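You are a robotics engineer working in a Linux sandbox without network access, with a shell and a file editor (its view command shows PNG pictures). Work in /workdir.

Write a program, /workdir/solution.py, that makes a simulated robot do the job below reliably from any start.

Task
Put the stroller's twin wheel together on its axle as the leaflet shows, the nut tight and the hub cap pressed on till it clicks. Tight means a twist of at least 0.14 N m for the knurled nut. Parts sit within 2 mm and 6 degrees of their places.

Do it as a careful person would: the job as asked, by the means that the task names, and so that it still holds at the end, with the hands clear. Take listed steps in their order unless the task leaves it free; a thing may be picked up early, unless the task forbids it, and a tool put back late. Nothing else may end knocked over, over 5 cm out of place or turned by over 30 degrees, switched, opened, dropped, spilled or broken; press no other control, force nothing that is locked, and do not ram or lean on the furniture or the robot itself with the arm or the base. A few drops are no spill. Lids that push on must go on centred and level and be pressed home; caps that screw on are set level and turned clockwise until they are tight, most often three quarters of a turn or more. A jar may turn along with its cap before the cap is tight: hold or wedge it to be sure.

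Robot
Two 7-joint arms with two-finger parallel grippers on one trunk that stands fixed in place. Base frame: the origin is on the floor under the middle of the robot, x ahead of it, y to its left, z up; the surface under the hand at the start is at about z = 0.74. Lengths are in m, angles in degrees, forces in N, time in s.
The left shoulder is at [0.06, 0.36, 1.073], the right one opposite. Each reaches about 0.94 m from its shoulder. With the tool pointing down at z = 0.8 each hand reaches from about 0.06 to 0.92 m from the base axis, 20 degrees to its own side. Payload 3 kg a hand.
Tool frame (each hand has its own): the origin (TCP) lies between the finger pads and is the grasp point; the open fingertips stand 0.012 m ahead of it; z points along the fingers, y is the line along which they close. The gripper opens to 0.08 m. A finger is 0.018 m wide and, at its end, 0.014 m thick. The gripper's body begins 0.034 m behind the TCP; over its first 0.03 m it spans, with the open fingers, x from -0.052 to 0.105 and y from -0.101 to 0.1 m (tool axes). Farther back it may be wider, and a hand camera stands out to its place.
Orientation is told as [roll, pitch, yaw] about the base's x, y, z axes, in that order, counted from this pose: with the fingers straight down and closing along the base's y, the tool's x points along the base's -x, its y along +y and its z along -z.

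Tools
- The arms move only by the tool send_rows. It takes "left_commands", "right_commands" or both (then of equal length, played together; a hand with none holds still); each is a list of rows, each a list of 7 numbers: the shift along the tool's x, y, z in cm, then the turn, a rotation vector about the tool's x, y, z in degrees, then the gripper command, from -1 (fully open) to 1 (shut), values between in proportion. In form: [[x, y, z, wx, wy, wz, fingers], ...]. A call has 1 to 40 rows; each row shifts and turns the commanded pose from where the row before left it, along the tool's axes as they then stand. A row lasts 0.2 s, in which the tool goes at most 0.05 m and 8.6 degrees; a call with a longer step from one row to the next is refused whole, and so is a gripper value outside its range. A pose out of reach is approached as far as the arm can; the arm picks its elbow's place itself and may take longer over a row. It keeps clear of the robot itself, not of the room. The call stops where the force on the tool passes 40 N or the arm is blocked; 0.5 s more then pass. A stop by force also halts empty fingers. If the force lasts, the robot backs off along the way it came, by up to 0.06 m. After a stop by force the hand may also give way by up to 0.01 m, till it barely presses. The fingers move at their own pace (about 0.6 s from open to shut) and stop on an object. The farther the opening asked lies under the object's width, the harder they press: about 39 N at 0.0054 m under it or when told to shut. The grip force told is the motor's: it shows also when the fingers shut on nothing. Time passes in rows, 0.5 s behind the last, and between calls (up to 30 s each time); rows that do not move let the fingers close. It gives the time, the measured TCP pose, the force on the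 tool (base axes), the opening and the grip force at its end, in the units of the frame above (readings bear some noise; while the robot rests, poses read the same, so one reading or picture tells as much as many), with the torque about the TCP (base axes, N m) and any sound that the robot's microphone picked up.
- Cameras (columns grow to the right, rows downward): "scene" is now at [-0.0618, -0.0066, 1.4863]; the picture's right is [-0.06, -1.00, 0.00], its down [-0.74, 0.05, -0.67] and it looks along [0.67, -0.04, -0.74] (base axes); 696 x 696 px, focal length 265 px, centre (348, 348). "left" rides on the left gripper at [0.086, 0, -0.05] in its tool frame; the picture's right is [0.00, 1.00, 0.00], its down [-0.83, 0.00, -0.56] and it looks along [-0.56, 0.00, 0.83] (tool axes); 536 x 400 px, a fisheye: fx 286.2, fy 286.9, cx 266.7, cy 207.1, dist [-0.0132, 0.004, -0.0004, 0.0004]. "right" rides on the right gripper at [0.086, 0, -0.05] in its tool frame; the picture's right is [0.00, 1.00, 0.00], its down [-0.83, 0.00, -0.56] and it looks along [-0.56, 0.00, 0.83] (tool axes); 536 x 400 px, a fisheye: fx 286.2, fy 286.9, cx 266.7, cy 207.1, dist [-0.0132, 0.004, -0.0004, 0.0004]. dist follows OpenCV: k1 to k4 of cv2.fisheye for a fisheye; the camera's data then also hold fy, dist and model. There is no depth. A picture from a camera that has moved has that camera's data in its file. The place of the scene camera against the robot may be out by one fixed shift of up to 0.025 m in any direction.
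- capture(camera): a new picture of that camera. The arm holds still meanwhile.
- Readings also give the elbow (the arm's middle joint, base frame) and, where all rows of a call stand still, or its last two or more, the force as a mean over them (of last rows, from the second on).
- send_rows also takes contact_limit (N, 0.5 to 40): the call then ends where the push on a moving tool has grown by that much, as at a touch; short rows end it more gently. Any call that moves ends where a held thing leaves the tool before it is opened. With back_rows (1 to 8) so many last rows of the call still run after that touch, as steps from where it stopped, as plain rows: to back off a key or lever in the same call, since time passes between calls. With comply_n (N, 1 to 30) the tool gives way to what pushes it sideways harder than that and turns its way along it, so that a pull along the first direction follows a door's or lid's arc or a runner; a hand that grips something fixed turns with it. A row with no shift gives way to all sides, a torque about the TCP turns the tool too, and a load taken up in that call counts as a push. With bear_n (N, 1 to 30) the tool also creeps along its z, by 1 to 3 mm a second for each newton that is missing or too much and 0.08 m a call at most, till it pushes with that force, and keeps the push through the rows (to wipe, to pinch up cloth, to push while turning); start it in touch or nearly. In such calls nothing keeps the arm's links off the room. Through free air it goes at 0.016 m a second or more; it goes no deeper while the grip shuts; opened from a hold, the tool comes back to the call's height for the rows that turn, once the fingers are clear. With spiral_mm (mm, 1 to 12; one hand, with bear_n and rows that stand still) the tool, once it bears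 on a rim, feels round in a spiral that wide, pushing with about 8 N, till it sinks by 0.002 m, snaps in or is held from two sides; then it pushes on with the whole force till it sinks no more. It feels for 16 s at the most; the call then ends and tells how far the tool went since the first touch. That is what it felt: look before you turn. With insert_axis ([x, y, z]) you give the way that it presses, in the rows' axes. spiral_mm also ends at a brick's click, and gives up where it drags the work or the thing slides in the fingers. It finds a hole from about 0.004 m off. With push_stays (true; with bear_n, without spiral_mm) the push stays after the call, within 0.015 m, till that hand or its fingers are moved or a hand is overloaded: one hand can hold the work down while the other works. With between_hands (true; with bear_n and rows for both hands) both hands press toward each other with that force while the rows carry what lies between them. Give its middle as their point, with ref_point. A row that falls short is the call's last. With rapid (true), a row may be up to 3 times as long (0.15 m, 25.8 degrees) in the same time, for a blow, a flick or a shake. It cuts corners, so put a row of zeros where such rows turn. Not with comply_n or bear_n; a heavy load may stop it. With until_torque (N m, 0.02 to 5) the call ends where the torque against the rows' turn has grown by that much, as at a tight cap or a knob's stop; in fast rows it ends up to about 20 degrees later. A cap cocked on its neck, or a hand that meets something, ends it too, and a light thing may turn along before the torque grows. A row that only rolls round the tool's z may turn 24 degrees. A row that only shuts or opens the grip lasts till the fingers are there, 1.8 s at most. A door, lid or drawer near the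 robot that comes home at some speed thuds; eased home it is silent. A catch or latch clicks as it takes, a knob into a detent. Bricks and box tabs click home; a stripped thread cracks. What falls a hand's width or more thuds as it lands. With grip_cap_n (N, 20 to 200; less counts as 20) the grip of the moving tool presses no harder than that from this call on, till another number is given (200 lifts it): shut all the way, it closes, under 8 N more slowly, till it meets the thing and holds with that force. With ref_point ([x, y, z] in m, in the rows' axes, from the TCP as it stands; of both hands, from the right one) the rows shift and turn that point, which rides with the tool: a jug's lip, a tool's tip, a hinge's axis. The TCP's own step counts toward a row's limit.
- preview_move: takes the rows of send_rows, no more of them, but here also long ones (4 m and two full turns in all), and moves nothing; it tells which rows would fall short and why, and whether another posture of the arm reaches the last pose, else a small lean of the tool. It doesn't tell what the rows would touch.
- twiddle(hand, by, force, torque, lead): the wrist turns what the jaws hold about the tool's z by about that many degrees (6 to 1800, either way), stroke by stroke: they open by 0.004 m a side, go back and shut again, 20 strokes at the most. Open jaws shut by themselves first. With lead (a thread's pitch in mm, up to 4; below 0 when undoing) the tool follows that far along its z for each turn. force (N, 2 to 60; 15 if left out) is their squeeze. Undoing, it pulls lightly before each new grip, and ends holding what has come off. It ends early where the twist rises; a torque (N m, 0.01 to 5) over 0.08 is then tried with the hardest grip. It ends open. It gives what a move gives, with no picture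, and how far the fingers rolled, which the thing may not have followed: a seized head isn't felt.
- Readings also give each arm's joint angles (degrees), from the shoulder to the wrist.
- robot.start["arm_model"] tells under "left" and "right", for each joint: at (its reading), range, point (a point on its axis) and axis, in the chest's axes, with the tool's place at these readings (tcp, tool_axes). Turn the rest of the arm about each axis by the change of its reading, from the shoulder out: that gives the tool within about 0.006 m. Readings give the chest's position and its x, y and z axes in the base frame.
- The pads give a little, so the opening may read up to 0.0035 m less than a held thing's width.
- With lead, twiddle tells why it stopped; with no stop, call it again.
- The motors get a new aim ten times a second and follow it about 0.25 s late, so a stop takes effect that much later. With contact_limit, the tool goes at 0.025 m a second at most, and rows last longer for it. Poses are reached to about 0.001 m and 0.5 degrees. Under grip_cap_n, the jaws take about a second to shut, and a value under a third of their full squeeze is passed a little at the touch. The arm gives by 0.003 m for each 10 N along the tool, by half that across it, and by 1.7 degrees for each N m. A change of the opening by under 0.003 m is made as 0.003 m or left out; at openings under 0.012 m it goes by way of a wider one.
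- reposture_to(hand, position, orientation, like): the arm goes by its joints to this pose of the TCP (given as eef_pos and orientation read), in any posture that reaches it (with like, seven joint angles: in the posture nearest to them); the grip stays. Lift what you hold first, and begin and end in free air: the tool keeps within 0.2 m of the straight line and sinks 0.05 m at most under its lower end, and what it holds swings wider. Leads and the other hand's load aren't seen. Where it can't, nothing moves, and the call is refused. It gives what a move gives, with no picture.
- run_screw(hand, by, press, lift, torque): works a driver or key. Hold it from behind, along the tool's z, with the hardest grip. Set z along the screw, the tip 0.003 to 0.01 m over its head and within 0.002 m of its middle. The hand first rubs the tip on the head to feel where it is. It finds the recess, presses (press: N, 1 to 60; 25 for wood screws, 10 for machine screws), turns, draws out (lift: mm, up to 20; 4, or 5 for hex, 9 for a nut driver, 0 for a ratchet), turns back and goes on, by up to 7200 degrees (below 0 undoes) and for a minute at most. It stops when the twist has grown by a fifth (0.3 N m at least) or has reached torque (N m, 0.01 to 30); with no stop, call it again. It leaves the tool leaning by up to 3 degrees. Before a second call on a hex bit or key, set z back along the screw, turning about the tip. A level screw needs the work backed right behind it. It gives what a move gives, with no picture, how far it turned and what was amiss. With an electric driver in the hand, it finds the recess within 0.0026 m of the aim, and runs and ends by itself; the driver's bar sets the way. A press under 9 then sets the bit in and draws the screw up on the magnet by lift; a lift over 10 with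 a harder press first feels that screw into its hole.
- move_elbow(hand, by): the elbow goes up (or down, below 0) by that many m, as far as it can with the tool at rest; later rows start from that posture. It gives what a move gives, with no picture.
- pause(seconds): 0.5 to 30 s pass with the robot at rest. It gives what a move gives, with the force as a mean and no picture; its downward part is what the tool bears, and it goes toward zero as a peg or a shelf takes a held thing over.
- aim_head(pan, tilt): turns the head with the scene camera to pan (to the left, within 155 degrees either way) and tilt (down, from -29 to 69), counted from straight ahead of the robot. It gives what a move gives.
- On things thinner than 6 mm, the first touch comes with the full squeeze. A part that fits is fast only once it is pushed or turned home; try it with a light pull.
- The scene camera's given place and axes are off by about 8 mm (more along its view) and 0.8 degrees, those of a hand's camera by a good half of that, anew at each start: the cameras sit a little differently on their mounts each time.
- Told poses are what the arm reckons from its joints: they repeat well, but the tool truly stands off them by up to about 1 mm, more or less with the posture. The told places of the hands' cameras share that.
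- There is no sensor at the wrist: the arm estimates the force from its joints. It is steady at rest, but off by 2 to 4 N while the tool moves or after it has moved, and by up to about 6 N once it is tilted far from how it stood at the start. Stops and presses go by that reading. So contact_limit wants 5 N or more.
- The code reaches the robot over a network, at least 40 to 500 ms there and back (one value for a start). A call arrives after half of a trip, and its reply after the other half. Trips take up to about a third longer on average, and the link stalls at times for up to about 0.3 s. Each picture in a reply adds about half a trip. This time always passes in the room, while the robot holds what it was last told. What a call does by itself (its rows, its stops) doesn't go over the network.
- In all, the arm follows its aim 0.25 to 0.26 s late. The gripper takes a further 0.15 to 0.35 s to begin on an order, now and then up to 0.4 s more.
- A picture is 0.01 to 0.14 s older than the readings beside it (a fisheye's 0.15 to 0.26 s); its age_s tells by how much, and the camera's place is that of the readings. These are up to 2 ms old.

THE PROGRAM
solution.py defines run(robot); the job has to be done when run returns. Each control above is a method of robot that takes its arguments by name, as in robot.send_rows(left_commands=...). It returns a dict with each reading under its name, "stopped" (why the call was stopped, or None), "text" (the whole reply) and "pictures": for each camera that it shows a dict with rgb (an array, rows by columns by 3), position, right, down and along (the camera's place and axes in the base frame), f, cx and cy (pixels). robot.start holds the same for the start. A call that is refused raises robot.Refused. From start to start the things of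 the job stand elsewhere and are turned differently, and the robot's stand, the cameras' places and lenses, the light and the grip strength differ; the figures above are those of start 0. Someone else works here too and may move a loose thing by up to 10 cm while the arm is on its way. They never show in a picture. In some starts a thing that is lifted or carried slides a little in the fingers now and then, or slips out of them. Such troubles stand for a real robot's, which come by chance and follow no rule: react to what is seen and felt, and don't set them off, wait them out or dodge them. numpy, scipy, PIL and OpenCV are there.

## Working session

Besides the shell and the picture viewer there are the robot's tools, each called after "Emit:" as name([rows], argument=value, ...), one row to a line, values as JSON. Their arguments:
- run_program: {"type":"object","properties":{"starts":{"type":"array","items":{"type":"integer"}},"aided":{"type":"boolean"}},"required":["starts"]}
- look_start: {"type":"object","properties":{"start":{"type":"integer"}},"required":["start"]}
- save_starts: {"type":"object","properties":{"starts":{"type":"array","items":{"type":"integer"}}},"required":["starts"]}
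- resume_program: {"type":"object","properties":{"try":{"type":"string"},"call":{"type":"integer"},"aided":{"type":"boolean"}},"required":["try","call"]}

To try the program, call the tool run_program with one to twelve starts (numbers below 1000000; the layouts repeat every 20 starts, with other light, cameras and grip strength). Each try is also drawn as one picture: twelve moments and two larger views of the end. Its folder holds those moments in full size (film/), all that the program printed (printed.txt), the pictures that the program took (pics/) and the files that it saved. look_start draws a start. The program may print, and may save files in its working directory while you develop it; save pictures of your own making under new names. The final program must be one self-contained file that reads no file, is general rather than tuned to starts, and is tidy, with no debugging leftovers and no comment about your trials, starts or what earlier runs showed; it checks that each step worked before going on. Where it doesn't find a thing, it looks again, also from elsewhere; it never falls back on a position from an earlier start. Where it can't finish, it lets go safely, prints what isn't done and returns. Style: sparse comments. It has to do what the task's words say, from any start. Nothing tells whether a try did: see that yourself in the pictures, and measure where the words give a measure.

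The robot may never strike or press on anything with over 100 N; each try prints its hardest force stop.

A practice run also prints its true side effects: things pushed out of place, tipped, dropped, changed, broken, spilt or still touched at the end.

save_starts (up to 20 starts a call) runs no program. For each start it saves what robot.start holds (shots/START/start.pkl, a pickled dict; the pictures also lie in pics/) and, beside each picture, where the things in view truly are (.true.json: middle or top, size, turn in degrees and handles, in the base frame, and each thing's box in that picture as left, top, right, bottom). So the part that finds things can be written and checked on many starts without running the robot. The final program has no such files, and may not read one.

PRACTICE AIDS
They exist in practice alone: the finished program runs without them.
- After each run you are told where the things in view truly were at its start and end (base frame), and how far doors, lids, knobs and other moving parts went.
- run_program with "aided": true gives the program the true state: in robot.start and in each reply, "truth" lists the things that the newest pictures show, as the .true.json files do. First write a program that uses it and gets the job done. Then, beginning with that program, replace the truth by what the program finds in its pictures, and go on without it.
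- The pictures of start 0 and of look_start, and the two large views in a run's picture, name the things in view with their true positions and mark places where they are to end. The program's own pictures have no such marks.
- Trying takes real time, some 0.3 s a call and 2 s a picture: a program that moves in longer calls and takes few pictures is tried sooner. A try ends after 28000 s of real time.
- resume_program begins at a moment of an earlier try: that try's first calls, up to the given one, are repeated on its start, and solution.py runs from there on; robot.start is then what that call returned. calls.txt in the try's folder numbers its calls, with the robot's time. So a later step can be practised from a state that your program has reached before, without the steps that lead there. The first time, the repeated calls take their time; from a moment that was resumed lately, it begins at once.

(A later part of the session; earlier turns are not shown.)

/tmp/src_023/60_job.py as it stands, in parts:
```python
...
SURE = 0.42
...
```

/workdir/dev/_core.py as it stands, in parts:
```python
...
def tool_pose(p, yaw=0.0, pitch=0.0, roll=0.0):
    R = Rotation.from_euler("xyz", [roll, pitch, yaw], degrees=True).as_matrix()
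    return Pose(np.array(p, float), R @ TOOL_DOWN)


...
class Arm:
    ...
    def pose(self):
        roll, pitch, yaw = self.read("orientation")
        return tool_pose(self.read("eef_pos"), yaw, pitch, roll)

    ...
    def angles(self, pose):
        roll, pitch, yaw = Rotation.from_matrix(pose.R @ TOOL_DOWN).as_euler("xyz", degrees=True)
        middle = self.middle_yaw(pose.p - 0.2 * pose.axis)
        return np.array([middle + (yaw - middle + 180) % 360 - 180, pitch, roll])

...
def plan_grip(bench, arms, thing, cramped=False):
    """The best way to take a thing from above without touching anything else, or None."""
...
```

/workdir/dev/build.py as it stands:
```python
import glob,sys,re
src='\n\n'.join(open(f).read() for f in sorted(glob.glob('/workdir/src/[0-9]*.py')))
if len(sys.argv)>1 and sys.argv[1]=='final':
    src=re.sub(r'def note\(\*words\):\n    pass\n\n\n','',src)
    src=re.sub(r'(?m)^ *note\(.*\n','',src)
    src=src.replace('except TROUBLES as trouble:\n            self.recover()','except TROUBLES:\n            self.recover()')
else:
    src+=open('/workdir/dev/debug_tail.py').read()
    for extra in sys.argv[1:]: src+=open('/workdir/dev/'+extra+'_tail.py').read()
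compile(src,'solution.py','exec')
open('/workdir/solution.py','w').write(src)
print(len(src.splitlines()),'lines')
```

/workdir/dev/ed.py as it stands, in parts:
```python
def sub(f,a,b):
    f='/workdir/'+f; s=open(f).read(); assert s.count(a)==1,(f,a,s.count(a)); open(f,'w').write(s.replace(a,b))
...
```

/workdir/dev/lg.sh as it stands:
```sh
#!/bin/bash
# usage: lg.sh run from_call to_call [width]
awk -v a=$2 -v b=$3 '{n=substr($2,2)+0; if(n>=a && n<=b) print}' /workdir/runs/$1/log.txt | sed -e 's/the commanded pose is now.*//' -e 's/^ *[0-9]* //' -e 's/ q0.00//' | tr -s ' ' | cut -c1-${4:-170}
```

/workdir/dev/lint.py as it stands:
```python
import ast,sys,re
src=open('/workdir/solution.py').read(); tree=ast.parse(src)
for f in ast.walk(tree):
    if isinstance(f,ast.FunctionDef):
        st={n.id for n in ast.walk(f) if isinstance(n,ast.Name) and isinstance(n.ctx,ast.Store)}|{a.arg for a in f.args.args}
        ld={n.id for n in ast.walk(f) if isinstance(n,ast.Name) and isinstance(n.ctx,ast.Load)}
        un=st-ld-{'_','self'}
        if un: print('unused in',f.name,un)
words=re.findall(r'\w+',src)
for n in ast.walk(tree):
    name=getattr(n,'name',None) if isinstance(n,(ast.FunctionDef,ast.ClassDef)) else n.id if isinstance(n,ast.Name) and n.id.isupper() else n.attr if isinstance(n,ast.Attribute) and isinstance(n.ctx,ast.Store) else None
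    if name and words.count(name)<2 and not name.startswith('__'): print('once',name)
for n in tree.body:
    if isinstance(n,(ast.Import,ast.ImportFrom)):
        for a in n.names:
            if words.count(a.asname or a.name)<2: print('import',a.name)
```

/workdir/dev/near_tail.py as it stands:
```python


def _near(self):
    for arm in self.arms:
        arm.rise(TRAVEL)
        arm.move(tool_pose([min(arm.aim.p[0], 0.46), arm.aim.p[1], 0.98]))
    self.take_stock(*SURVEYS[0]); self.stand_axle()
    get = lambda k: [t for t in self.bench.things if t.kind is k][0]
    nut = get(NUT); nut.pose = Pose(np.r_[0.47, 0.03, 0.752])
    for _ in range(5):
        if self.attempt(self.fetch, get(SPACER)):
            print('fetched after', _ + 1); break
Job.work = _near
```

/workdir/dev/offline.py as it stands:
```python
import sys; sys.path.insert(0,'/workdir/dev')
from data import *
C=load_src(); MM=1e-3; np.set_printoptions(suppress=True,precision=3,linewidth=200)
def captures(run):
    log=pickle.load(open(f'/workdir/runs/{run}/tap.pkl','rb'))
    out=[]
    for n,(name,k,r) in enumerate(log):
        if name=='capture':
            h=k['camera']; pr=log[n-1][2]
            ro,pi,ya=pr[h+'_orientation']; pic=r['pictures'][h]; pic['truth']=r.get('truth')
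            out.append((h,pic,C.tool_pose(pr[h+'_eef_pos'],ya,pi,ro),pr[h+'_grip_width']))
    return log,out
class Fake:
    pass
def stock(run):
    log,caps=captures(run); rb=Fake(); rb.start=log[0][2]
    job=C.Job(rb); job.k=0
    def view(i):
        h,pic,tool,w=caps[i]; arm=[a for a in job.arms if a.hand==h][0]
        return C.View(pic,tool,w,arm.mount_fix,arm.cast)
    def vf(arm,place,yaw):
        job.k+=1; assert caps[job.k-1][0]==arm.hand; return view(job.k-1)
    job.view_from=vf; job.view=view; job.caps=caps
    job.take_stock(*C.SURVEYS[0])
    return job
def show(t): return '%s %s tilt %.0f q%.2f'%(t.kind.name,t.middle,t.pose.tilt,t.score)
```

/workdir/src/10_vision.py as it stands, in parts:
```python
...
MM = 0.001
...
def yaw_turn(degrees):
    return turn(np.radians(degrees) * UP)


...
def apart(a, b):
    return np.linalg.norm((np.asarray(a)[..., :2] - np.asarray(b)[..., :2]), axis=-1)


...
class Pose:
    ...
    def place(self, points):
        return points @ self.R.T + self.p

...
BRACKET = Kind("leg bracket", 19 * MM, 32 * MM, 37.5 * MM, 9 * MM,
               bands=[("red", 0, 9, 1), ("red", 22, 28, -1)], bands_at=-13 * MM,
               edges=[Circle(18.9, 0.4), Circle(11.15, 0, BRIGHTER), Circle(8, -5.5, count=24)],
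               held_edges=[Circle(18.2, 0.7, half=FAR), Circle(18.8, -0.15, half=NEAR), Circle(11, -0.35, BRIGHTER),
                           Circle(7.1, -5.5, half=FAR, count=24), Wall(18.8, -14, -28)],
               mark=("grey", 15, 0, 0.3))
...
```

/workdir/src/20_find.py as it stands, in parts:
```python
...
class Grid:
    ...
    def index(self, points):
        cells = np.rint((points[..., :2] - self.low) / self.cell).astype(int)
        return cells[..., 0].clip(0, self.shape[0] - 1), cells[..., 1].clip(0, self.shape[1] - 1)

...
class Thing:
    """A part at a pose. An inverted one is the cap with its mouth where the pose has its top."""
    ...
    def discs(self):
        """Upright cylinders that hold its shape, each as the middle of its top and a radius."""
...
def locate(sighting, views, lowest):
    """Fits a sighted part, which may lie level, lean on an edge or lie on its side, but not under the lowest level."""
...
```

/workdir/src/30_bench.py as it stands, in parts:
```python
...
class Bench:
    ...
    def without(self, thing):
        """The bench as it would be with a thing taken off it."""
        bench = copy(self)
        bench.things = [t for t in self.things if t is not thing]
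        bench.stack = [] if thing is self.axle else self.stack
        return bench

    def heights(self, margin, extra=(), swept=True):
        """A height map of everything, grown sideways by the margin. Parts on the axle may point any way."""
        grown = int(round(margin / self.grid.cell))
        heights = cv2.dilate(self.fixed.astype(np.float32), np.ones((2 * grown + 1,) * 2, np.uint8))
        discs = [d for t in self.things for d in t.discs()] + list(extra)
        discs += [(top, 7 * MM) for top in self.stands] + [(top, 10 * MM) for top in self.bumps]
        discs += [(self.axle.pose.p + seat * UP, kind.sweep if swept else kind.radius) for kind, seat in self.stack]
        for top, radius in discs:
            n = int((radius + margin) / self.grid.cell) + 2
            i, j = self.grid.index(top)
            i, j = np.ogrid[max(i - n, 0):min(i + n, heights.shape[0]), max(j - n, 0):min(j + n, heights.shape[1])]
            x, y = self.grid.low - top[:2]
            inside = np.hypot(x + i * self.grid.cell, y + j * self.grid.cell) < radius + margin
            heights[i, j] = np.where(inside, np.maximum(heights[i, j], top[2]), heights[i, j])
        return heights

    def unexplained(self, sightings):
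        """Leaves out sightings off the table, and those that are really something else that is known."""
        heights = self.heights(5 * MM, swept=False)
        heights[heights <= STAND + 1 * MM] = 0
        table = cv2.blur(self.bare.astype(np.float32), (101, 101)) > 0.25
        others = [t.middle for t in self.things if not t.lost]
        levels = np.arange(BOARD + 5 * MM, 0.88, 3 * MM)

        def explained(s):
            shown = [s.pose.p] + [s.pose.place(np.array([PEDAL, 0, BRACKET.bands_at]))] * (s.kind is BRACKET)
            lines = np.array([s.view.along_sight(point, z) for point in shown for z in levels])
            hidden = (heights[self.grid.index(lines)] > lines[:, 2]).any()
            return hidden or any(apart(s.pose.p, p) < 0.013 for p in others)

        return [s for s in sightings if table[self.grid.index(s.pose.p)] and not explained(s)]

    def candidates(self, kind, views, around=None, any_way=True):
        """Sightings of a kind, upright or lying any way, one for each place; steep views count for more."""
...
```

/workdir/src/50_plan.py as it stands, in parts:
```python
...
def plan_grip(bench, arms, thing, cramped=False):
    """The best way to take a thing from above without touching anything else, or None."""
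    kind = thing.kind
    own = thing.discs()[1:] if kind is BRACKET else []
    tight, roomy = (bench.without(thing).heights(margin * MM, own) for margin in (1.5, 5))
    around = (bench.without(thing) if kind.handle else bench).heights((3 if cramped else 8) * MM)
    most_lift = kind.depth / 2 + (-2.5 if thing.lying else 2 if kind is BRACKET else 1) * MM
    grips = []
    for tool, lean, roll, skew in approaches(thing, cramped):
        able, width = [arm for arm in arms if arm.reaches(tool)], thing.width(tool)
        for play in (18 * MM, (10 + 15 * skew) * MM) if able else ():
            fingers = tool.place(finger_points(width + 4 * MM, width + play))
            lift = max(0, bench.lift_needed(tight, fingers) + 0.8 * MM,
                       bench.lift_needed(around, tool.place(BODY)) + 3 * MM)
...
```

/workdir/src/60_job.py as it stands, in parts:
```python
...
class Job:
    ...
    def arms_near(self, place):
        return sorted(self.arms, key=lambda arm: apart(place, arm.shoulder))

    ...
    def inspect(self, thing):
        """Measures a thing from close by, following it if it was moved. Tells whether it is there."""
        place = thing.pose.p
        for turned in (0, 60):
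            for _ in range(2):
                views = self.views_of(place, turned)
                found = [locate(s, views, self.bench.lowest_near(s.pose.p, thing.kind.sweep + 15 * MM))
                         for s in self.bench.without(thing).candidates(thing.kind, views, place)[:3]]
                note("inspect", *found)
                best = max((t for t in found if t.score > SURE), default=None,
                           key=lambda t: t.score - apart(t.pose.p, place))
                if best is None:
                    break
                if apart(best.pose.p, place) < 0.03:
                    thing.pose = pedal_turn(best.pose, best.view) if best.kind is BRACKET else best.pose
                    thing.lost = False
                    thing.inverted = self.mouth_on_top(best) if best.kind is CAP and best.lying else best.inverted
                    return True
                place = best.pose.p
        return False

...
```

View /tmp/a.png

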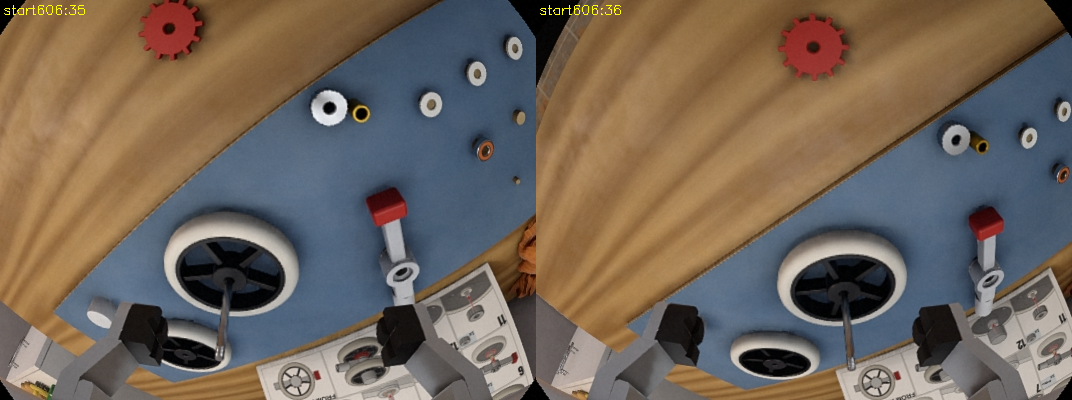

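```bash
cd /workdir/dev; export OMP_NUM_THREADS=1; cat > t_near.py <<'E'
from offline import *
job=stock('032_start606'); b=job.bench
nut=[t for t in b.things if t.kind is C.NUT][0]; nut.pose=C.Pose(np.r_[0.47,0.03,0.752])
views=[job.view(35),job.view(36)]
log,_=captures('032_start606'); r=log[101][2]; ro,pi,ya=r['left_orientation']; pose=C.tool_pose(r['left_eef_pos'],ya,pi,ro)
for bumps in ([],list(pose.place(np.array([[0,s*(0.0155+0.007),0.012] for s in(1,-1)])))):
    b.bumps=bumps
    c=b.without(nut).candidates(C.NUT,views,nut.pose.p)[:3]
    print(len(bumps),[show(C.locate(s,views,C.TABLE)) for s in c])
E
python3 t_near.py
```

```text
0 ['knurled nut [0.528 0.088 0.756] tilt 0 q0.92', 'knurled nut [ 0.484 -0.001  0.756] tilt 0 q0.08', 'knurled nut [ 0.364 -0.111  0.756] tilt 0 q0.06']
2 ['knurled nut [ 0.484 -0.001  0.756] tilt 0 q0.08', 'knurled nut [ 0.364 -0.111  0.756] tilt 0 q0.06']
```

```bash
cd /workdir/dev; export OMP_NUM_THREADS=1; python3 - <<'E'
from ed import *
sub('src/30_bench.py','''        discs += [(top, 7 * MM) for top in self.stands] + [(top, 10 * MM) for top in self.bumps]
''','''        discs += [(top, 7 * MM) for top in self.stands]
''')
sub('src/50_plan.py','''    own = thing.discs()[1:] if kind is BRACKET else []
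    tight, roomy = (bench.without(thing).heights(margin * MM, own) for margin in (1.5, 5))
''','''    extra = [(top, 10 * MM) for top in bench.bumps] + (thing.discs()[1:] if kind is BRACKET else [])
    tight, roomy = (bench.without(thing).heights(margin * MM, extra) for margin in (1.5, 5))
''')
sub('src/30_bench.py','''    def unexplained(self, sightings):''','''    def taken(self, place):
        return any(apart(place, t.middle) < 0.013 for t in self.things if not t.lost)

    def unexplained(self, sightings):''')
sub('src/30_bench.py','''        others = [t.middle for t in self.things if not t.lost]
''','')
sub('src/30_bench.py','''            hidden = (heights[self.grid.index(lines)] > lines[:, 2]).any()
            return hidden or any(apart(s.pose.p, p) < 0.013 for p in others)
''','''            return (heights[self.grid.index(lines)] > lines[:, 2]).any() or self.taken(s.pose.p)
''')
sub('src/60_job.py','''        place = thing.pose.p
        for turned in (0, 60):''','''        place, others = thing.pose.p, self.bench.without(thing)
        for turned in (0, 60):''')
sub('src/60_job.py','''                         for s in self.bench.without(thing).candidates(thing.kind, views, place)[:3]]''','''                         for s in others.candidates(thing.kind, views, place)[:3]]''')
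sub('src/60_job.py','''                best = max((t for t in found if t.score > SURE), default=None,''','''                best = max((t for t in found if t.score > SURE and not others.taken(t.middle)), default=None,''')
E
python3 t_near.py; cd ..; python3 dev/build.py near
```

```text
0 ['knurled nut [0.528 0.088 0.756] tilt 0 q0.92', 'knurled nut [ 0.484 -0.001  0.756] tilt 0 q0.08', 'knurled nut [ 0.364 -0.111  0.756] tilt 0 q0.06']
2 ['knurled nut [0.528 0.088 0.756] tilt 0 q0.92', 'knurled nut [ 0.484 -0.001  0.756] tilt 0 q0.08', 'knurled nut [ 0.364 -0.111  0.756] tilt 0 q0.06']
1950 lines
```

Emit:
resume_program(try="031_start606", call=626, aided=true)

```text
start 606: the program ran to its end; ended at 1296 s after 105 calls; force stops 0; side effects: none; picture: runs/033_start606/film.png
truly, at the start (base frame, m): axle wheel middle [0.482, -0.117, 0.804], turned -137.0 degrees; brake ring middle [0.405, 0.034, 0.744], turned 23.0 degrees; nylon washer middle [0.573, 0.16, 0.759], turned -90.0 degrees; ball bearing middle [0.643, 0.195, 0.761], turned -90.0 degrees; spacer sleeve middle [0.633, 0.151, 0.761], turned 81.0 degrees; ball bearing middle [0.643, 0.255, 0.761], turned -90.0 degrees; nylon washer middle [0.573, 0.215, 0.759], turned -90.0 degrees; loose wheel middle [0.693, -0.265, 0.763], turned -70.0 degrees; nylon washer middle [0.573, 0.27, 0.759], turned -90.0 degrees; leg bracket middle [0.71, 0.063, 0.766], turned -14.0 degrees; knurled nut middle [0.509, 0.018, 0.756], turned 118.0 degrees; hub cap middle [0.574, -0.418, 0.765], turned 104.0 degrees; blue work board middle [0.658, -0.065, 0.749], turned -90.0 degrees; twin wheel leaflet middle [0.936, -0.037, 0.873], turned -92.0 degrees
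truly, at the end (base frame, m): axle wheel middle [0.605, -0.082, 0.807], turned -137.0 degrees; brake ring middle [0.405, 0.034, 0.744], turned 23.0 degrees; nylon washer middle [0.573, 0.16, 0.759], turned -90.0 degrees; ball bearing middle [0.643, 0.195, 0.761], turned -90.0 degrees; spacer sleeve middle [0.515, 0.28, 0.761], turned 151.0 degrees; ball bearing middle [0.7, 0.33, 0.753], turned -173.0 degrees; nylon washer middle [0.573, 0.215, 0.759], turned -90.0 degrees; loose wheel middle [0.693, -0.265, 0.763], turned -70.0 degrees; nylon washer middle [0.573, 0.27, 0.759], turned -90.0 degrees; leg bracket middle [0.71, 0.063, 0.766], turned -14.0 degrees; knurled nut middle [0.528, 0.087, 0.756], turned -164.0 degrees; hub cap middle [0.561, -0.308, 0.765], turned 23.0 degrees; blue work board middle [0.658, -0.065, 0.749], turned -90.0 degrees
fetched after 1
The twin wheel is assembled, with the nut tight and the cap clicked on.
cpu 9 s; flags:  spirals 0
```

```bash
cd /workdir/dev; bash lg.sh 033_start606 76 260 170 | grep -v posture
```

```text
#82 p19 axle left moved [-0.07 0.93] share 0.96 [0.96 0.96]
#88 p21 inspect [sleev 0.542,0.105,0.7610 t0 q0.58 err 0.0,0.6,0.0 T180]
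#88 p21 grip left [-121. 0. 0.] open 0.031 firm 1 gr 0 cost 1.7 [sleev 0.542,0.105,0.7610 t0 q0.61 err 0.0,0.6,0.0 T180]
#94 p22 pregrasp [-0.46 0.54 -0. ] share 0.52
#103 p22 took 0.0129 [sleev 0.542,0.106,0.7809 t0 err -0.5,1.8,19.9 T180]
#105 p22 !! stopped in row 8 (left hand): the held thing left the tool; 
#105 p22 HEARD thud
```

```bash
cd /workdir/dev; sed -i 's/^    for _ in range(5):/    self.bench.bumps = [np.array([0.52, 0.099, 0.762]), np.array([0.563, 0.113, 0.762])]\n    for _ in range(5):/; s/print(.fetched after., _ + 1); break/print("fetched after", _ + 1); self.recover(); break/' near_tail.py; cd ..; python3 dev/build.py near
```

```text
1951 lines
```

Emit:
resume_program(try="031_start606", call=626, aided=true)

```text
start 606: the program ran to its end; ended at 1368 s after 156 calls; force stops 0; side effects: none; picture: runs/034_start606/film.png
truly, at the start (base frame, m): axle wheel middle [0.482, -0.117, 0.804], turned -137.0 degrees; brake ring middle [0.405, 0.034, 0.744], turned 23.0 degrees; nylon washer middle [0.573, 0.16, 0.759], turned -90.0 degrees; ball bearing middle [0.643, 0.195, 0.761], turned -90.0 degrees; spacer sleeve middle [0.633, 0.151, 0.761], turned 81.0 degrees; ball bearing middle [0.643, 0.255, 0.761], turned -90.0 degrees; nylon washer middle [0.573, 0.215, 0.759], turned -90.0 degrees; loose wheel middle [0.693, -0.265, 0.763], turned -70.0 degrees; nylon washer middle [0.573, 0.27, 0.759], turned -90.0 degrees; leg bracket middle [0.71, 0.063, 0.766], turned -14.0 degrees; knurled nut middle [0.509, 0.018, 0.756], turned 118.0 degrees; hub cap middle [0.574, -0.418, 0.765], turned 104.0 degrees; blue work board middle [0.658, -0.065, 0.749], turned -90.0 degrees; twin wheel leaflet middle [0.936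, -0.037, 0.873], turned -92.0 degrees
truly, at the end (base frame, m): axle wheel middle [0.605, -0.082, 0.807], turned -137.0 degrees; brake ring middle [0.405, 0.034, 0.744], turned 23.0 degrees; nylon washer middle [0.573, 0.16, 0.759], turned -90.0 degrees; ball bearing middle [0.643, 0.195, 0.761], turned -90.0 degrees; spacer sleeve middle [0.682, 0.139, 0.761], turned -169.0 degrees; ball bearing middle [0.7, 0.33, 0.753], turned -173.0 degrees; nylon washer middle [0.573, 0.215, 0.759], turned -90.0 degrees; loose wheel middle [0.693, -0.265, 0.763], turned -70.0 degrees; nylon washer middle [0.573, 0.27, 0.759], turned -90.0 degrees; leg bracket middle [0.71, 0.063, 0.766], turned -14.0 degrees; knurled nut middle [0.528, 0.087, 0.756], turned -164.0 degrees; hub cap middle [0.561, -0.308, 0.765], turned 23.0 degrees; blue work board middle [0.658, -0.065, 0.749], turned -90.0 degrees
fetched after 1
The twin wheel is assembled, with the nut tight and the cap clicked on.
cpu 12 s; flags:  spirals 0
```

```bash
cd /workdir/dev; bash lg.sh 034_start606 76 260 170 | grep -v posture
```

```text
#82 p19 axle left moved [-0.19 0.88] share 0.97 [0.97 0.97]
#88 p21 inspect [brack 0.711,0.063,0.7660 t0 q0.61 err 0.9,0.3,0.0 T0]
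#95 p23 inspect [ring 0.404,0.035,0.7440 t0 q0.62 err -0.7,1.2,-0.0 T0]
#102 p25 inspect [washe 0.573,0.216,0.7595 t0 q0.96 err -0.3,1.1,0.5 T0] [washe 0.642,0.253,0.7567 t23 q0.27 err 68.5,-17.2,-2.3 T0]
#108 p27 inspect [washe 0.573,0.161,0.7595 t0 q0.97 err -0.1,1.2,0.5 T0]
#114 p29 inspect [beari 0.643,0.196,0.7615 t0 q0.93 err -0.2,1.3,0.5 T0] [beari 0.540,0.106,0.7680 t24 q0.41 err -103.2,-88.7,7.0 T0]
#120 p31 inspect [nut 0.528,0.088,0.7560 t0 q0.92 err -0.2,1.2,0.0 T0 axleyaw [-137.0]] [nut 0.360,-0.119,0.7460 t0 q0.06 err -167.9,-206.2,-10.0 T0 axleyaw [-137.0]]
#126 p33 inspect [nut 0.528,0.088,0.7560 t0 q0.88 err -0.1,0.9,-0.0 T0 axleyaw [-137.0]] [nut 0.406,0.036,0.7460 t0 q0.28 err -122.2,-51.1,-10.0 T0 axleyaw [-137.0]]
#132 p35 inspect [sleev 0.541,0.105,0.7610 t0 q0.57 err -0.5,1.0,0.0 T180]
#132 p35 grip left [-77. 0. 0.] open 0.031 firm 1 gr 0 cost 4.4 [sleev 0.541,0.105,0.7610 t0 q0.60 err -0.5,1.0,0.0 T180]
#136 p36 pregrasp [-0.13 -0.72 0. ] share 0.57
#146 p36 took 0.0126 [sleev 0.541,0.104,0.7802 t0 err -1.1,0.4,19.2 T180]
#150 p36 laid [ 0.35 0.02 -0.9 ] [-77. -0. 0.] [sleev 0.682,0.140,0.7601 t0 err 140.4,36.0,-0.9 T180]
```

```bash
cd /workdir/dev; export OMP_NUM_THREADS=1; cat > t_far.py <<'E'
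from offline import *
import sys
job=stock(sys.argv[1]); b=job.bench; print('back',b.back,'centre',b.centre)
for kind,xs,ys,yaws in ((C.BRACKET,(0.84,0.865,0.89),np.arange(-0.08,0.2,0.04),(90,-90,110,-70)),(C.WHEEL,(0.83,0.86),np.arange(-0.3,-0.1,0.04),(0,)),(C.SPACER,(0.86,0.885,0.905),np.arange(0.06,0.36,0.04),(0,)),(C.RING,(0.76,0.82),np.arange(-0.1,0.2,0.04),(0,))):
    print(kind.name,'y',np.round(ys,2))
    for yaw in yaws:
        for x in xs:
            row=[]
            for y in ys:
                t=C.Thing(kind,C.Pose(np.r_[x,y,C.BOARD+kind.height],C.yaw_turn(yaw))); b.things=[b.axle,t]
                g=C.plan_grip(b,job.arms_near(t.pose.p),t)
                row.append('   ----  ' if not g else '%s%4.0f,%3.0f'%('F' if g.firm else ' ',*g.arm.angles(g.tool)[1:]))
            print(yaw,x,' '.join(row),flush=True)
E
timeout 550 python3 t_far.py 028_start435
```

```text
back 0.906 centre [ 0.758 -0.015  0.   ]
leg bracket y [-0.08 -0.04  0.    0.04  0.08  0.12  0.16  0.2 ]
90 0.84   -16,  0   -24,  0   -12,-20   -24,  0   -16,  0   -20, -0   -12,  0 F  -4,  0
90 0.865     0,-20   -18,-20    ----     -18, 20     0, 20   -24,  0   -24,  0   -20,  0
90 0.89    ----      ----      ----      ----      ----     -16, 20    -4, 20     0, 20
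-90 0.84   -16,  0   -24,  0   -12,-20   -24,  0   -16,  0   -20, -0   -12,  0 F  -4, -0
-90 0.865     0,-20   -18,-20    ----     -18, 20     0, 20   -24,  0   -24,  0   -20,  0
-90 0.89    ----      ----      ----      ----      ----     -16, 20    -4, 20     0, 20
110 0.84    30,  0     0,-20   -24,  0   -20, -0   -16,  0   -12,  0    -8,  0 F  -4,  0
110 0.865     8,-20    36,-14    36,-14   -24, 14   -24,  0   -20, -0   -20,  0   -16,  0
110 0.89    ----      ----      ----      ----      ----     -16, 20   -24,  0   -24,  0
-70 0.84    30,  0    36,  0   -24,  0   -24,  0   -16,  0   -12,  0    -8,  0 F  -4,  0
-70 0.865    36,  0    36,-14    36,  0    36,  0   -24,  0   -20,  0   -20,  0   -16,  0
-70 0.89    ----      ----      ----      ----      ----     -24, 14   -24,  0   -24,  0
loose wheel y [-0.3  -0.26 -0.22 -0.18 -0.14]
0 0.83 F   0,  0 F   0,  0 F   0,  0 F  -4, -0 F  -8,  0
0 0.86 F  -8,  0 F  -8,  0 F -12,  0 F -12,  0 F -16, -0
spacer sleeve y [0.06 0.1  0.14 0.18 0.22 0.26 0.3  0.34]
0 0.86   -24,  0   -20,  0 F -16,  0 F -16,  0 F -12,  0 F -12,  0 F  -8, -0 F  -8,  0
0 0.885    42,  0    30,  0   -24,  0   -20,  0 F -16,  0 F -16,  0 F -16,  0 F -16, -0
0 0.905    ----      ----      36,  0    30,  0    30,  0   -24,  0   -20, -0   -20, -0
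brake ring y [-0.1  -0.06 -0.02  0.02  0.06  0.1   0.14  0.18]
0 0.76 F   0,  0 F   0,  0 F   0,  0 F   0,  0 F   0,  0 F   0,  0 F   0,  0 F   0,  0
0 0.82 F  -8,  0 F -12,  0 F -16,  0 F -16,  0 F -12,  0 F  -8,  0 F  -4,  0 F  -4,  0
```

```bash
cd /workdir; python3 dev/build.py final; python3 dev/lint.py; awk 'length>120{print FILENAME": "FNR": "length}' solution.py; grep -n -i -E "note\(|debug|pickle|open\(|truth" solution.py; diff dev/final_029.py solution.py; cp solution.py dev/final_035.py
```

```text
1850 lines
834c834
<         discs += [(top, 7 * MM) for top in self.stands] + [(top, 10 * MM) for top in self.bumps]
---
>         discs += [(top, 7 * MM) for top in self.stands]
844a845,847
>     def taken(self, place):
>         return any(apart(place, t.middle) < 0.013 for t in self.things if not t.lost)
> 
850d852
<         others = [t.middle for t in self.things if not t.lost]
856,857c858
<             hidden = (heights[self.grid.index(lines)] > lines[:, 2]).any()
<             return hidden or any(apart(s.pose.p, p) < 0.013 for p in others)
---
>             return (heights[self.grid.index(lines)] > lines[:, 2]).any() or self.taken(s.pose.p)
1218,1219c1219,1220
<     own = thing.discs()[1:] if kind is BRACKET else []
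<     tight, roomy = (bench.without(thing).heights(margin * MM, own) for margin in (1.5, 5))
---
>     extra = [(top, 10 * MM) for top in bench.bumps] + (thing.discs()[1:] if kind is BRACKET else [])
>     tight, roomy = (bench.without(thing).heights(margin * MM, extra) for margin in (1.5, 5))
1458c1459
<         place = thing.pose.p
---
>         place, others = thing.pose.p, self.bench.without(thing)
1463,1464c1464,1465
<                          for s in self.bench.without(thing).candidates(thing.kind, views, place)[:3]]
<                 best = max((t for t in found if t.score > SURE), default=None,
---
>                          for s in others.candidates(thing.kind, views, place)[:3]]
>                 best = max((t for t in found if t.score > SURE and not others.taken(t.middle)), default=None,
1567a1569,1576
>     def check_neighbours(self, thing):
>         """Follows up the parts that may have been moved next to a thing, where the fingers met something."""
>         for other in self.bench.things:
>             place = other.pose.p
>             if other not in (thing, self.axle) and apart(place, thing.pose.p) < 0.14 + other.kind.sweep:
>                 if self.inspect(other) and apart(place, other.pose.p) > 0.015:
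>                     self.bench.bumps = []
> 
1569a1579,1580
>         if self.bench.bumps:
>             self.check_neighbours(thing)
1625c1636
<         for _ in range(4):
---
>         for least in (0, 0, 0.08, 0.12, 0):
1629c1640
<             self.attempt(self.move_aside, axle)
---
>             self.attempt(self.move_aside, axle, least)
```

Emit:
run_program(starts=[700,702,703,705,706,708,710,713,715,716,718,719])

```text
start 700: the program ran to its end; ended at 1446 s after 858 calls; force stops 1, the hardest at 40 N; side effects: none; picture: runs/035_start700/film.png
truly, at the start (base frame, m): axle wheel middle [0.618, -0.015, 0.807], turned -90.0 degrees; brake ring middle [0.481, 0.009, 0.744], turned 44.0 degrees; nylon washer middle [0.573, 0.21, 0.759], turned -90.0 degrees; ball bearing middle [0.643, 0.245, 0.761], turned -90.0 degrees; spacer sleeve middle [0.775, 0.257, 0.761], turned -20.0 degrees; ball bearing middle [0.643, 0.305, 0.761], turned -90.0 degrees; nylon washer middle [0.573, 0.265, 0.759], turned -90.0 degrees; loose wheel middle [0.693, -0.215, 0.763], turned -70.0 degrees; nylon washer middle [0.573, 0.32, 0.759], turned -90.0 degrees; leg bracket middle [0.763, 0.017, 0.766], turned -104.0 degrees; knurled nut middle [0.558, 0.091, 0.756], turned 163.0 degrees; hub cap middle [0.561, -0.407, 0.765], turned -38.0 degrees; blue work board middle [0.658, -0.015, 0.749], turned -90.0 degrees; twin wheel leaflet middle [0.939, -0.03, 0.873], turned -90.0 degrees
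truly, at the end (base frame, m): axle wheel middle [0.618, -0.015, 0.807], turned -89.0 degrees; brake ring middle [0.618, -0.015, 0.78], turned -39.0 degrees; loose wheel middle [0.618, -0.015, 0.838], turned -42.0 degrees; leg bracket middle [0.618, -0.013, 0.805], turned -92.0 degrees; knurled nut middle [0.618, -0.015, 0.862], turned -66.0 degrees; hub cap middle [0.618, -0.015, 0.859], turned 15.0 degrees
The twin wheel is assembled, with the nut tight and the cap clicked on.

start 702: the program ran to its end; ended at 1659 s after 925 calls; force stops 0; side effects: none; picture: runs/035_start702/film.png
truly, at the start (base frame, m): axle wheel middle [0.718, -0.015, 0.807], turned -90.0 degrees; brake ring middle [0.551, 0.047, 0.744], turned 43.0 degrees; nylon washer middle [0.673, 0.21, 0.759], turned -90.0 degrees; ball bearing middle [0.743, 0.245, 0.761], turned -90.0 degrees; spacer sleeve middle [0.796, 0.276, 0.761], turned 178.0 degrees; ball bearing middle [0.743, 0.305, 0.761], turned -90.0 degrees; nylon washer middle [0.673, 0.265, 0.759], turned -90.0 degrees; loose wheel middle [0.846, -0.212, 0.763], turned -175.0 degrees; nylon washer middle [0.673, 0.32, 0.759], turned -90.0 degrees; leg bracket middle [0.848, 0.108, 0.766], turned 84.0 degrees; knurled nut middle [0.571, -0.108, 0.746], turned -166.0 degrees; hub cap middle [0.629, -0.355, 0.765], turned -158.0 degrees; blue work board middle [0.758, -0.015, 0.749], turned -90.0 degrees
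truly, at the end (base frame, m): axle wheel middle [0.722, -0.01, 0.807], turned -92.0 degrees; brake ring middle [0.722, -0.01, 0.78], turned 32.0 degrees; loose wheel middle [0.722, -0.01, 0.838], turned -98.0 degrees; nylon washer middle [0.722, -0.01, 0.853], turned -173.0 degrees; leg bracket middle [0.722, -0.008, 0.805], turned -81.0 degrees; knurled nut middle [0.722, -0.01, 0.862], turned 7.0 degrees; hub cap middle [0.722, -0.01, 0.859], turned -116.0 degrees
The twin wheel is assembled, with the nut tight and the cap clicked on.

start 703: the program ran to its end; ended at 1406 s after 931 calls; force stops 0; side effects: none; picture: runs/035_start703/film.png
truly, at the start (base frame, m): axle wheel middle [0.668, 0.035, 0.807], turned -90.0 degrees; brake ring middle [0.585, 0.17, 0.754], turned -171.0 degrees; nylon washer middle [0.623, 0.26, 0.759], turned -90.0 degrees; ball bearing middle [0.693, 0.295, 0.761], turned -90.0 degrees; spacer sleeve middle [0.874, 0.257, 0.746], turned -91.0 degrees; ball bearing middle [0.693, 0.355, 0.761], turned -90.0 degrees; nylon washer middle [0.623, 0.315, 0.759], turned -90.0 degrees; loose wheel middle [0.767, -0.177, 0.763], turned -122.0 degrees; nylon washer middle [0.623, 0.37, 0.759], turned -90.0 degrees; leg bracket middle [0.821, 0.135, 0.766], turned 108.0 degrees; knurled nut middle [0.552, -0.036, 0.753], turned 58.0 degrees; hub cap middle [0.706, -0.323, 0.765], turned 47.0 degrees; blue work board middle [0.708, 0.035, 0.749], turned -90.0 degrees
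truly, at the end (base frame, m): axle wheel middle [0.667, 0.038, 0.807], turned -94.0 degrees; brake ring middle [0.667, 0.038, 0.78], turned 170.0 degrees; loose wheel middle [0.667, 0.038, 0.838], turned -84.0 degrees; nylon washer middle [0.667, 0.038, 0.853], turned -139.0 degrees; leg bracket middle [0.668, 0.039, 0.805], turned -136.0 degrees; knurled nut middle [0.667, 0.038, 0.862], turned -170.0 degrees; hub cap middle [0.667, 0.038, 0.859], turned 90.0 degrees
truly, parts that move: shoe proofer bottle trigger turns from 0 (shut) to 20 (open) degrees: -0 at the start, -0 to -0 on the way, -0 at the end
The twin wheel is assembled, with the nut tight and the cap clicked on.

start 705: the program ran to its end; ended at 1489 s after 881 calls; force stops 0; side effects: none; picture: runs/035_start705/film.png
truly, at the start (base frame, m): axle wheel middle [0.604, -0.003, 0.807], turned 89.0 degrees; brake ring middle [0.434, 0.047, 0.744], turned -163.0 degrees; nylon washer middle [0.573, 0.21, 0.759], turned -90.0 degrees; ball bearing middle [0.643, 0.245, 0.761], turned -90.0 degrees; spacer sleeve middle [0.598, 0.166, 0.761], turned -71.0 degrees; ball bearing middle [0.643, 0.305, 0.761], turned -90.0 degrees; nylon washer middle [0.573, 0.265, 0.759], turned -90.0 degrees; loose wheel middle [0.667, -0.205, 0.763], turned 30.0 degrees; nylon washer middle [0.573, 0.32, 0.759], turned -90.0 degrees; leg bracket middle [0.766, 0.194, 0.766], turned 86.0 degrees; knurled nut middle [0.514, -0.13, 0.756], turned 51.0 degrees; hub cap middle [0.488, -0.317, 0.76], turned -166.0 degrees; blue work board middle [0.658, -0.015, 0.749], turned -90.0 degrees
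truly, at the end (base frame, m): axle wheel middle [0.605, -0.003, 0.807], turned 93.0 degrees; brake ring middle [0.605, -0.003, 0.78], turned -163.0 degrees; loose wheel middle [0.605, -0.003, 0.838], turned 66.0 degrees; nylon washer middle [0.605, -0.003, 0.853], turned -130.0 degrees; leg bracket middle [0.604, -0.002, 0.805], turned -55.0 degrees; knurled nut middle [0.605, -0.003, 0.862], turned -152.0 degrees; hub cap middle [0.605, -0.003, 0.859], turned -74.0 degrees
The twin wheel is assembled, with the nut tight and the cap clicked on.

start 706: the program ran to its end; ended at 1243 s after 813 calls; force stops 0; side effects: none; picture: runs/035_start706/film.png
truly, at the start (base frame, m): axle wheel middle [0.482, -0.117, 0.804], turned -137.0 degrees; brake ring middle [0.405, 0.034, 0.744], turned 23.0 degrees; nylon washer middle [0.573, 0.16, 0.759], turned -90.0 degrees; ball bearing middle [0.643, 0.195, 0.761], turned -90.0 degrees; spacer sleeve middle [0.633, 0.151, 0.761], turned 81.0 degrees; ball bearing middle [0.643, 0.255, 0.761], turned -90.0 degrees; nylon washer middle [0.573, 0.215, 0.759], turned -90.0 degrees; loose wheel middle [0.693, -0.265, 0.763], turned -70.0 degrees; nylon washer middle [0.573, 0.27, 0.759], turned -90.0 degrees; leg bracket middle [0.71, 0.062, 0.766], turned -14.0 degrees; knurled nut middle [0.509, 0.018, 0.756], turned 118.0 degrees; hub cap middle [0.574, -0.418, 0.765], turned 104.0 degrees; blue work board middle [0.658, -0.065, 0.749], turned -90.0 degrees; orange toddler top middle [0.929, 0.318, 0.764], its own corners (two of the hem, then the upper outer ends) [[0.942, 0.414, 0.745], [1.017, 0.232, 0.743], [0.953, 0.275, 0.748], [0.874, 0.312, 0.743]], the middle of its top edge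 [0.995, 0.342, 0.741], 20% lying open
truly, at the end (base frame, m): axle wheel middle [0.613, -0.066, 0.807], turned -148.0 degrees; brake ring middle [0.614, -0.067, 0.78], turned 8.0 degrees; loose wheel middle [0.613, -0.066, 0.838], turned -23.0 degrees; nylon washer middle [0.613, -0.066, 0.853], turned -131.0 degrees; leg bracket middle [0.613, -0.065, 0.805], turned -101.0 degrees; knurled nut middle [0.613, -0.066, 0.864], turned 123.0 degrees; hub cap middle [0.613, -0.066, 0.859], turned 157.0 degrees; blue work board middle [0.659, -0.065, 0.749], turned -90.0 degrees
The twin wheel is assembled, with the nut tight and the cap clicked on.

start 708: the program ran to its end; ended at 1796 s after 1027 calls; force stops 0; side effects: none; picture: runs/035_start708/film.png
truly, at the start (base frame, m): axle wheel middle [0.576, 0.07, 0.804], turned 138.0 degrees; brake ring middle [0.546, -0.104, 0.744], turned 91.0 degrees; nylon washer middle [0.673, 0.21, 0.759], turned -90.0 degrees; ball bearing middle [0.743, 0.245, 0.761], turned -90.0 degrees; spacer sleeve middle [0.721, 0.191, 0.761], turned -102.0 degrees; ball bearing middle [0.743, 0.305, 0.761], turned -90.0 degrees; nylon washer middle [0.673, 0.265, 0.759], turned -90.0 degrees; loose wheel middle [0.807, -0.179, 0.763], turned 89.0 degrees; nylon washer middle [0.673, 0.32, 0.759], turned -90.0 degrees; leg bracket middle [0.854, 0.155, 0.766], turned 85.0 degrees; knurled nut middle [0.697, -0.113, 0.756], turned 59.0 degrees; hub cap middle [0.619, -0.378, 0.765], turned 66.0 degrees; blue work board middle [0.758, -0.015, 0.749], turned -90.0 degrees
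truly, at the end (base frame, m): axle wheel middle [0.509, 0.079, 0.797], turned 139.0 degrees; brake ring middle [0.509, 0.079, 0.77], turned 117.0 degrees; loose wheel middle [0.51, 0.079, 0.828], turned 123.0 degrees; nylon washer middle [0.509, 0.079, 0.843], turned 163.0 degrees; leg bracket middle [0.511, 0.08, 0.795], turned -143.0 degrees; knurled nut middle [0.509, 0.079, 0.852], turned -146.0 degrees; hub cap middle [0.51, 0.079, 0.849], turned 120.0 degrees
The twin wheel is assembled, with the nut tight and the cap clicked on.

start 710: the program ran to its end; ended at 1311 s after 860 calls; force stops 0; side effects: none; picture: runs/035_start710/film.png
truly, at the start (base frame, m): axle wheel middle [0.533, -0.069, 0.804], turned -85.0 degrees; brake ring middle [0.654, 0.076, 0.754], turned -54.0 degrees; nylon washer middle [0.623, 0.16, 0.759], turned -90.0 degrees; ball bearing middle [0.693, 0.195, 0.761], turned -90.0 degrees; spacer sleeve middle [0.753, 0.18, 0.761], turned -69.0 degrees; ball bearing middle [0.693, 0.255, 0.761], turned -90.0 degrees; nylon washer middle [0.623, 0.215, 0.759], turned -90.0 degrees; loose wheel middle [0.755, -0.157, 0.763], turned -152.0 degrees; nylon washer middle [0.623, 0.27, 0.759], turned -90.0 degrees; leg bracket middle [0.838, 0.1, 0.766], turned -93.0 degrees; knurled nut middle [0.618, -0.21, 0.756], turned -90.0 degrees; hub cap middle [0.651, -0.435, 0.765], turned -170.0 degrees; blue work board middle [0.708, -0.065, 0.749], turned -90.0 degrees
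truly, at the end (base frame, m): axle wheel middle [0.45, -0.05, 0.797], turned -69.0 degrees; brake ring middle [0.45, -0.051, 0.77], turned -60.0 degrees; loose wheel middle [0.45, -0.05, 0.828], turned -111.0 degrees; nylon washer middle [0.45, -0.05, 0.843], turned -124.0 degrees; leg bracket middle [0.449, -0.05, 0.795], turned -30.0 degrees; knurled nut middle [0.45, -0.05, 0.852], turned 84.0 degrees; hub cap middle [0.45, -0.05, 0.849], turned -116.0 degrees; blue work board middle [0.708, -0.065, 0.749], turned -90.0 degrees
truly, parts that move: shoe proofer bottle trigger turns from 0 (shut) to 20 (open) degrees: -0 at the start, -0 to -0 on the way, -0 at the end
The twin wheel is assembled, with the nut tight and the cap clicked on.

start 713: the program ran to its end; ended at 2323 s after 1889 calls; force stops 0; side effects: none; picture: runs/035_start713/film.png
truly, at the start (base frame, m): axle wheel middle [0.586, 0.014, 0.807], turned -178.0 degrees; brake ring middle [0.498, 0.14, 0.751], turned 135.0 degrees; nylon washer middle [0.573, 0.21, 0.759], turned -90.0 degrees; ball bearing middle [0.643, 0.245, 0.761], turned -90.0 degrees; spacer sleeve middle [0.79, 0.214, 0.761], turned 110.0 degrees; ball bearing middle [0.643, 0.305, 0.761], turned -90.0 degrees; nylon washer middle [0.573, 0.265, 0.759], turned -90.0 degrees; loose wheel middle [0.724, -0.177, 0.763], turned 77.0 degrees; nylon washer middle [0.573, 0.32, 0.759], turned -90.0 degrees; leg bracket middle [0.764, 0.043, 0.766], turned -118.0 degrees; knurled nut middle [0.536, -0.095, 0.756], turned 165.0 degrees; hub cap middle [0.602, -0.348, 0.765], turned 94.0 degrees; blue work board middle [0.658, -0.015, 0.749], turned -90.0 degrees
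truly, at the end (base frame, m): axle wheel middle [0.608, 0.031, 0.807], turned 178.0 degrees; brake ring middle [0.608, 0.031, 0.78], turned 42.0 degrees; ball bearing middle [0.608, 0.031, 0.79], turned -116.0 degrees; spacer sleeve middle [0.607, 0.031, 0.805], turned 61.0 degrees; ball bearing middle [0.643, 0.305, 0.761], turned -90.0 degrees; nylon washer middle [0.573, 0.265, 0.759], turned -90.0 degrees; loose wheel middle [0.682, -0.16, 0.763], turned 54.0 degrees; nylon washer middle [0.573, 0.32, 0.759], turned -90.0 degrees; leg bracket middle [0.73, 0.058, 0.769], turned -123.0 degrees; knurled nut middle [0.553, -0.183, 0.756], turned 165.0 degrees; hub cap middle [0.602, -0.348, 0.765], turned 94.0 degrees
Not finished: the leg bracket could not be put in its place. Still to go on: leg bracket, bearing, washer, loose wheel, washer, knurled nut, hub cap.

start 715: the program ran to its end; ended at 1530 s after 805 calls; force stops 0; side effects: none; picture: runs/035_start715/film.png
truly, at the start (base frame, m): axle wheel middle [0.59, -0.138, 0.805], turned -167.0 degrees; brake ring middle [0.671, 0.095, 0.754], turned 2.0 degrees; nylon washer middle [0.673, 0.21, 0.759], turned -90.0 degrees; ball bearing middle [0.743, 0.245, 0.761], turned -90.0 degrees; spacer sleeve middle [0.884, 0.288, 0.761], turned -147.0 degrees; ball bearing middle [0.743, 0.305, 0.761], turned -90.0 degrees; nylon washer middle [0.673, 0.265, 0.759], turned -90.0 degrees; loose wheel middle [0.793, -0.215, 0.763], turned -70.0 degrees; nylon washer middle [0.673, 0.32, 0.759], turned -90.0 degrees; leg bracket middle [0.788, -0.022, 0.766], turned 7.0 degrees; knurled nut middle [0.617, 0.018, 0.756], turned 108.0 degrees; hub cap middle [0.698, -0.371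, 0.765], turned 90.0 degrees; blue work board middle [0.758, -0.015, 0.749], turned -90.0 degrees
truly, at the end (base frame, m): axle wheel middle [0.462, -0.081, 0.797], turned -167.0 degrees; brake ring middle [0.462, -0.081, 0.77], turned -21.0 degrees; loose wheel middle [0.463, -0.081, 0.828], turned -41.0 degrees; leg bracket middle [0.462, -0.079, 0.795], turned -74.0 degrees; knurled nut middle [0.462, -0.081, 0.852], turned -85.0 degrees; hub cap middle [0.463, -0.081, 0.849], turned 144.0 degrees
The twin wheel is assembled, with the nut tight and the cap clicked on.

start 716: the program ran to its end; ended at 1346 s after 869 calls; force stops 0; side effects: none; picture: runs/035_start716/film.png
truly, at the start (base frame, m): axle wheel middle [0.489, -0.058, 0.805], turned -65.0 degrees; brake ring middle [0.564, 0.094, 0.754], turned -70.0 degrees; nylon washer middle [0.573, 0.16, 0.759], turned -90.0 degrees; ball bearing middle [0.643, 0.195, 0.761], turned -90.0 degrees; spacer sleeve middle [0.735, 0.327, 0.761], turned -74.0 degrees; ball bearing middle [0.643, 0.255, 0.761], turned -90.0 degrees; nylon washer middle [0.573, 0.215, 0.759], turned -90.0 degrees; loose wheel middle [0.682, -0.278, 0.763], turned -179.0 degrees; nylon washer middle [0.573, 0.27, 0.759], turned -90.0 degrees; leg bracket middle [0.781, -0.068, 0.766], turned 78.0 degrees; knurled nut middle [0.625, -0.049, 0.756], turned -16.0 degrees; hub cap middle [0.581, -0.434, 0.765], turned -73.0 degrees; blue work board middle [0.658, -0.065, 0.749], turned -90.0 degrees
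truly, at the end (base frame, m): axle wheel middle [0.419, -0.109, 0.797], turned -64.0 degrees; brake ring middle [0.419, -0.109, 0.77], turned -96.0 degrees; loose wheel middle [0.419, -0.109, 0.828], turned -137.0 degrees; nylon washer middle [0.419, -0.109, 0.843], turned -147.0 degrees; leg bracket middle [0.419, -0.108, 0.795], turned -65.0 degrees; knurled nut middle [0.419, -0.109, 0.852], turned 110.0 degrees; hub cap middle [0.419, -0.109, 0.849], turned -23.0 degrees; blue work board middle [0.658, -0.065, 0.749], turned -90.0 degrees
truly, parts that move: shoe proofer bottle trigger turns from 0 (shut) to 20 (open) degrees: -0 at the start, -0 to -0 on the way, -0 at the end
The twin wheel is assembled, with the nut tight and the cap clicked on.

start 718: the program ran to its end; ended at 1492 s after 888 calls; force stops 1, the hardest at 40 N; side effects: none; picture: runs/035_start718/film.png
truly, at the start (base frame, m): axle wheel middle [0.523, -0.019, 0.803], turned -22.0 degrees; brake ring middle [0.695, 0.084, 0.754], turned -141.0 degrees; nylon washer middle [0.62, 0.163, 0.759], turned -89.0 degrees; ball bearing middle [0.689, 0.199, 0.761], turned -89.0 degrees; spacer sleeve middle [0.795, 0.289, 0.761], turned 45.0 degrees; ball bearing middle [0.688, 0.259, 0.761], turned -89.0 degrees; nylon washer middle [0.619, 0.218, 0.759], turned -89.0 degrees; loose wheel middle [0.776, -0.189, 0.763], turned -167.0 degrees; nylon washer middle [0.618, 0.273, 0.759], turned -89.0 degrees; leg bracket middle [0.83, 0.04, 0.766], turned 79.0 degrees; knurled nut middle [0.609, -0.178, 0.756], turned -146.0 degrees; hub cap middle [0.605, -0.382, 0.765], turned 42.0 degrees; blue work board middle [0.709, -0.06, 0.749], turned -89.0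 degrees
truly, at the end (base frame, m): axle wheel middle [0.46, -0.036, 0.797], turned -23.0 degrees; brake ring middle [0.46, -0.036, 0.77], turned -165.0 degrees; loose wheel middle [0.46, -0.036, 0.828], turned -135.0 degrees; nylon washer middle [0.46, -0.036, 0.843], turned -133.0 degrees; leg bracket middle [0.46, -0.035, 0.795], turned -126.0 degrees; knurled nut middle [0.46, -0.036, 0.852], turned 35.0 degrees; hub cap middle [0.46, -0.036, 0.849], turned 96.0 degrees; blue work board middle [0.709, -0.06, 0.749], turned -89.0 degrees
The twin wheel is assembled, with the nut tight and the cap clicked on.

start 719: the program ran to its end; ended at 1346 s after 851 calls; force stops 1, the hardest at 40 N; side effects: none; picture: runs/035_start719/film.png
truly, at the start (base frame, m): axle wheel middle [0.619, -0.07, 0.807], turned -90.0 degrees; brake ring middle [0.532, 0.052, 0.754], turned -88.0 degrees; nylon washer middle [0.572, 0.155, 0.759], turned -90.0 degrees; ball bearing middle [0.642, 0.191, 0.761], turned -90.0 degrees; spacer sleeve middle [0.574, 0.108, 0.761], turned 127.0 degrees; ball bearing middle [0.641, 0.251, 0.761], turned -90.0 degrees; nylon washer middle [0.572, 0.21, 0.759], turned -90.0 degrees; loose wheel middle [0.724, -0.266, 0.763], turned -163.0 degrees; nylon washer middle [0.571, 0.265, 0.759], turned -90.0 degrees; leg bracket middle [0.769, 0.06, 0.766], turned -110.0 degrees; knurled nut middle [0.502, -0.16, 0.752], turned 93.0 degrees; hub cap middle [0.498, -0.373, 0.761], turned -88.0 degrees; blue work board middle [0.659, -0.069, 0.749], turned -90.0 degrees; twin wheel leaflet middle [0.938, -0.065, 0.873], turned -90.0 degrees
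truly, at the end (base frame, m): axle wheel middle [0.621, -0.066, 0.807], turned -93.0 degrees; brake ring middle [0.621, -0.067, 0.78], turned -103.0 degrees; loose wheel middle [0.621, -0.066, 0.838], turned -127.0 degrees; nylon washer middle [0.621, -0.066, 0.853], turned -127.0 degrees; leg bracket middle [0.621, -0.065, 0.805], turned -108.0 degrees; knurled nut middle [0.621, -0.066, 0.862], turned -132.0 degrees; hub cap middle [0.621, -0.066, 0.859], turned 4.0 degrees; blue work board middle [0.66, -0.069, 0.749], turned -90.0 degrees
The twin wheel is assembled, with the nut tight and the cap clicked on.
```

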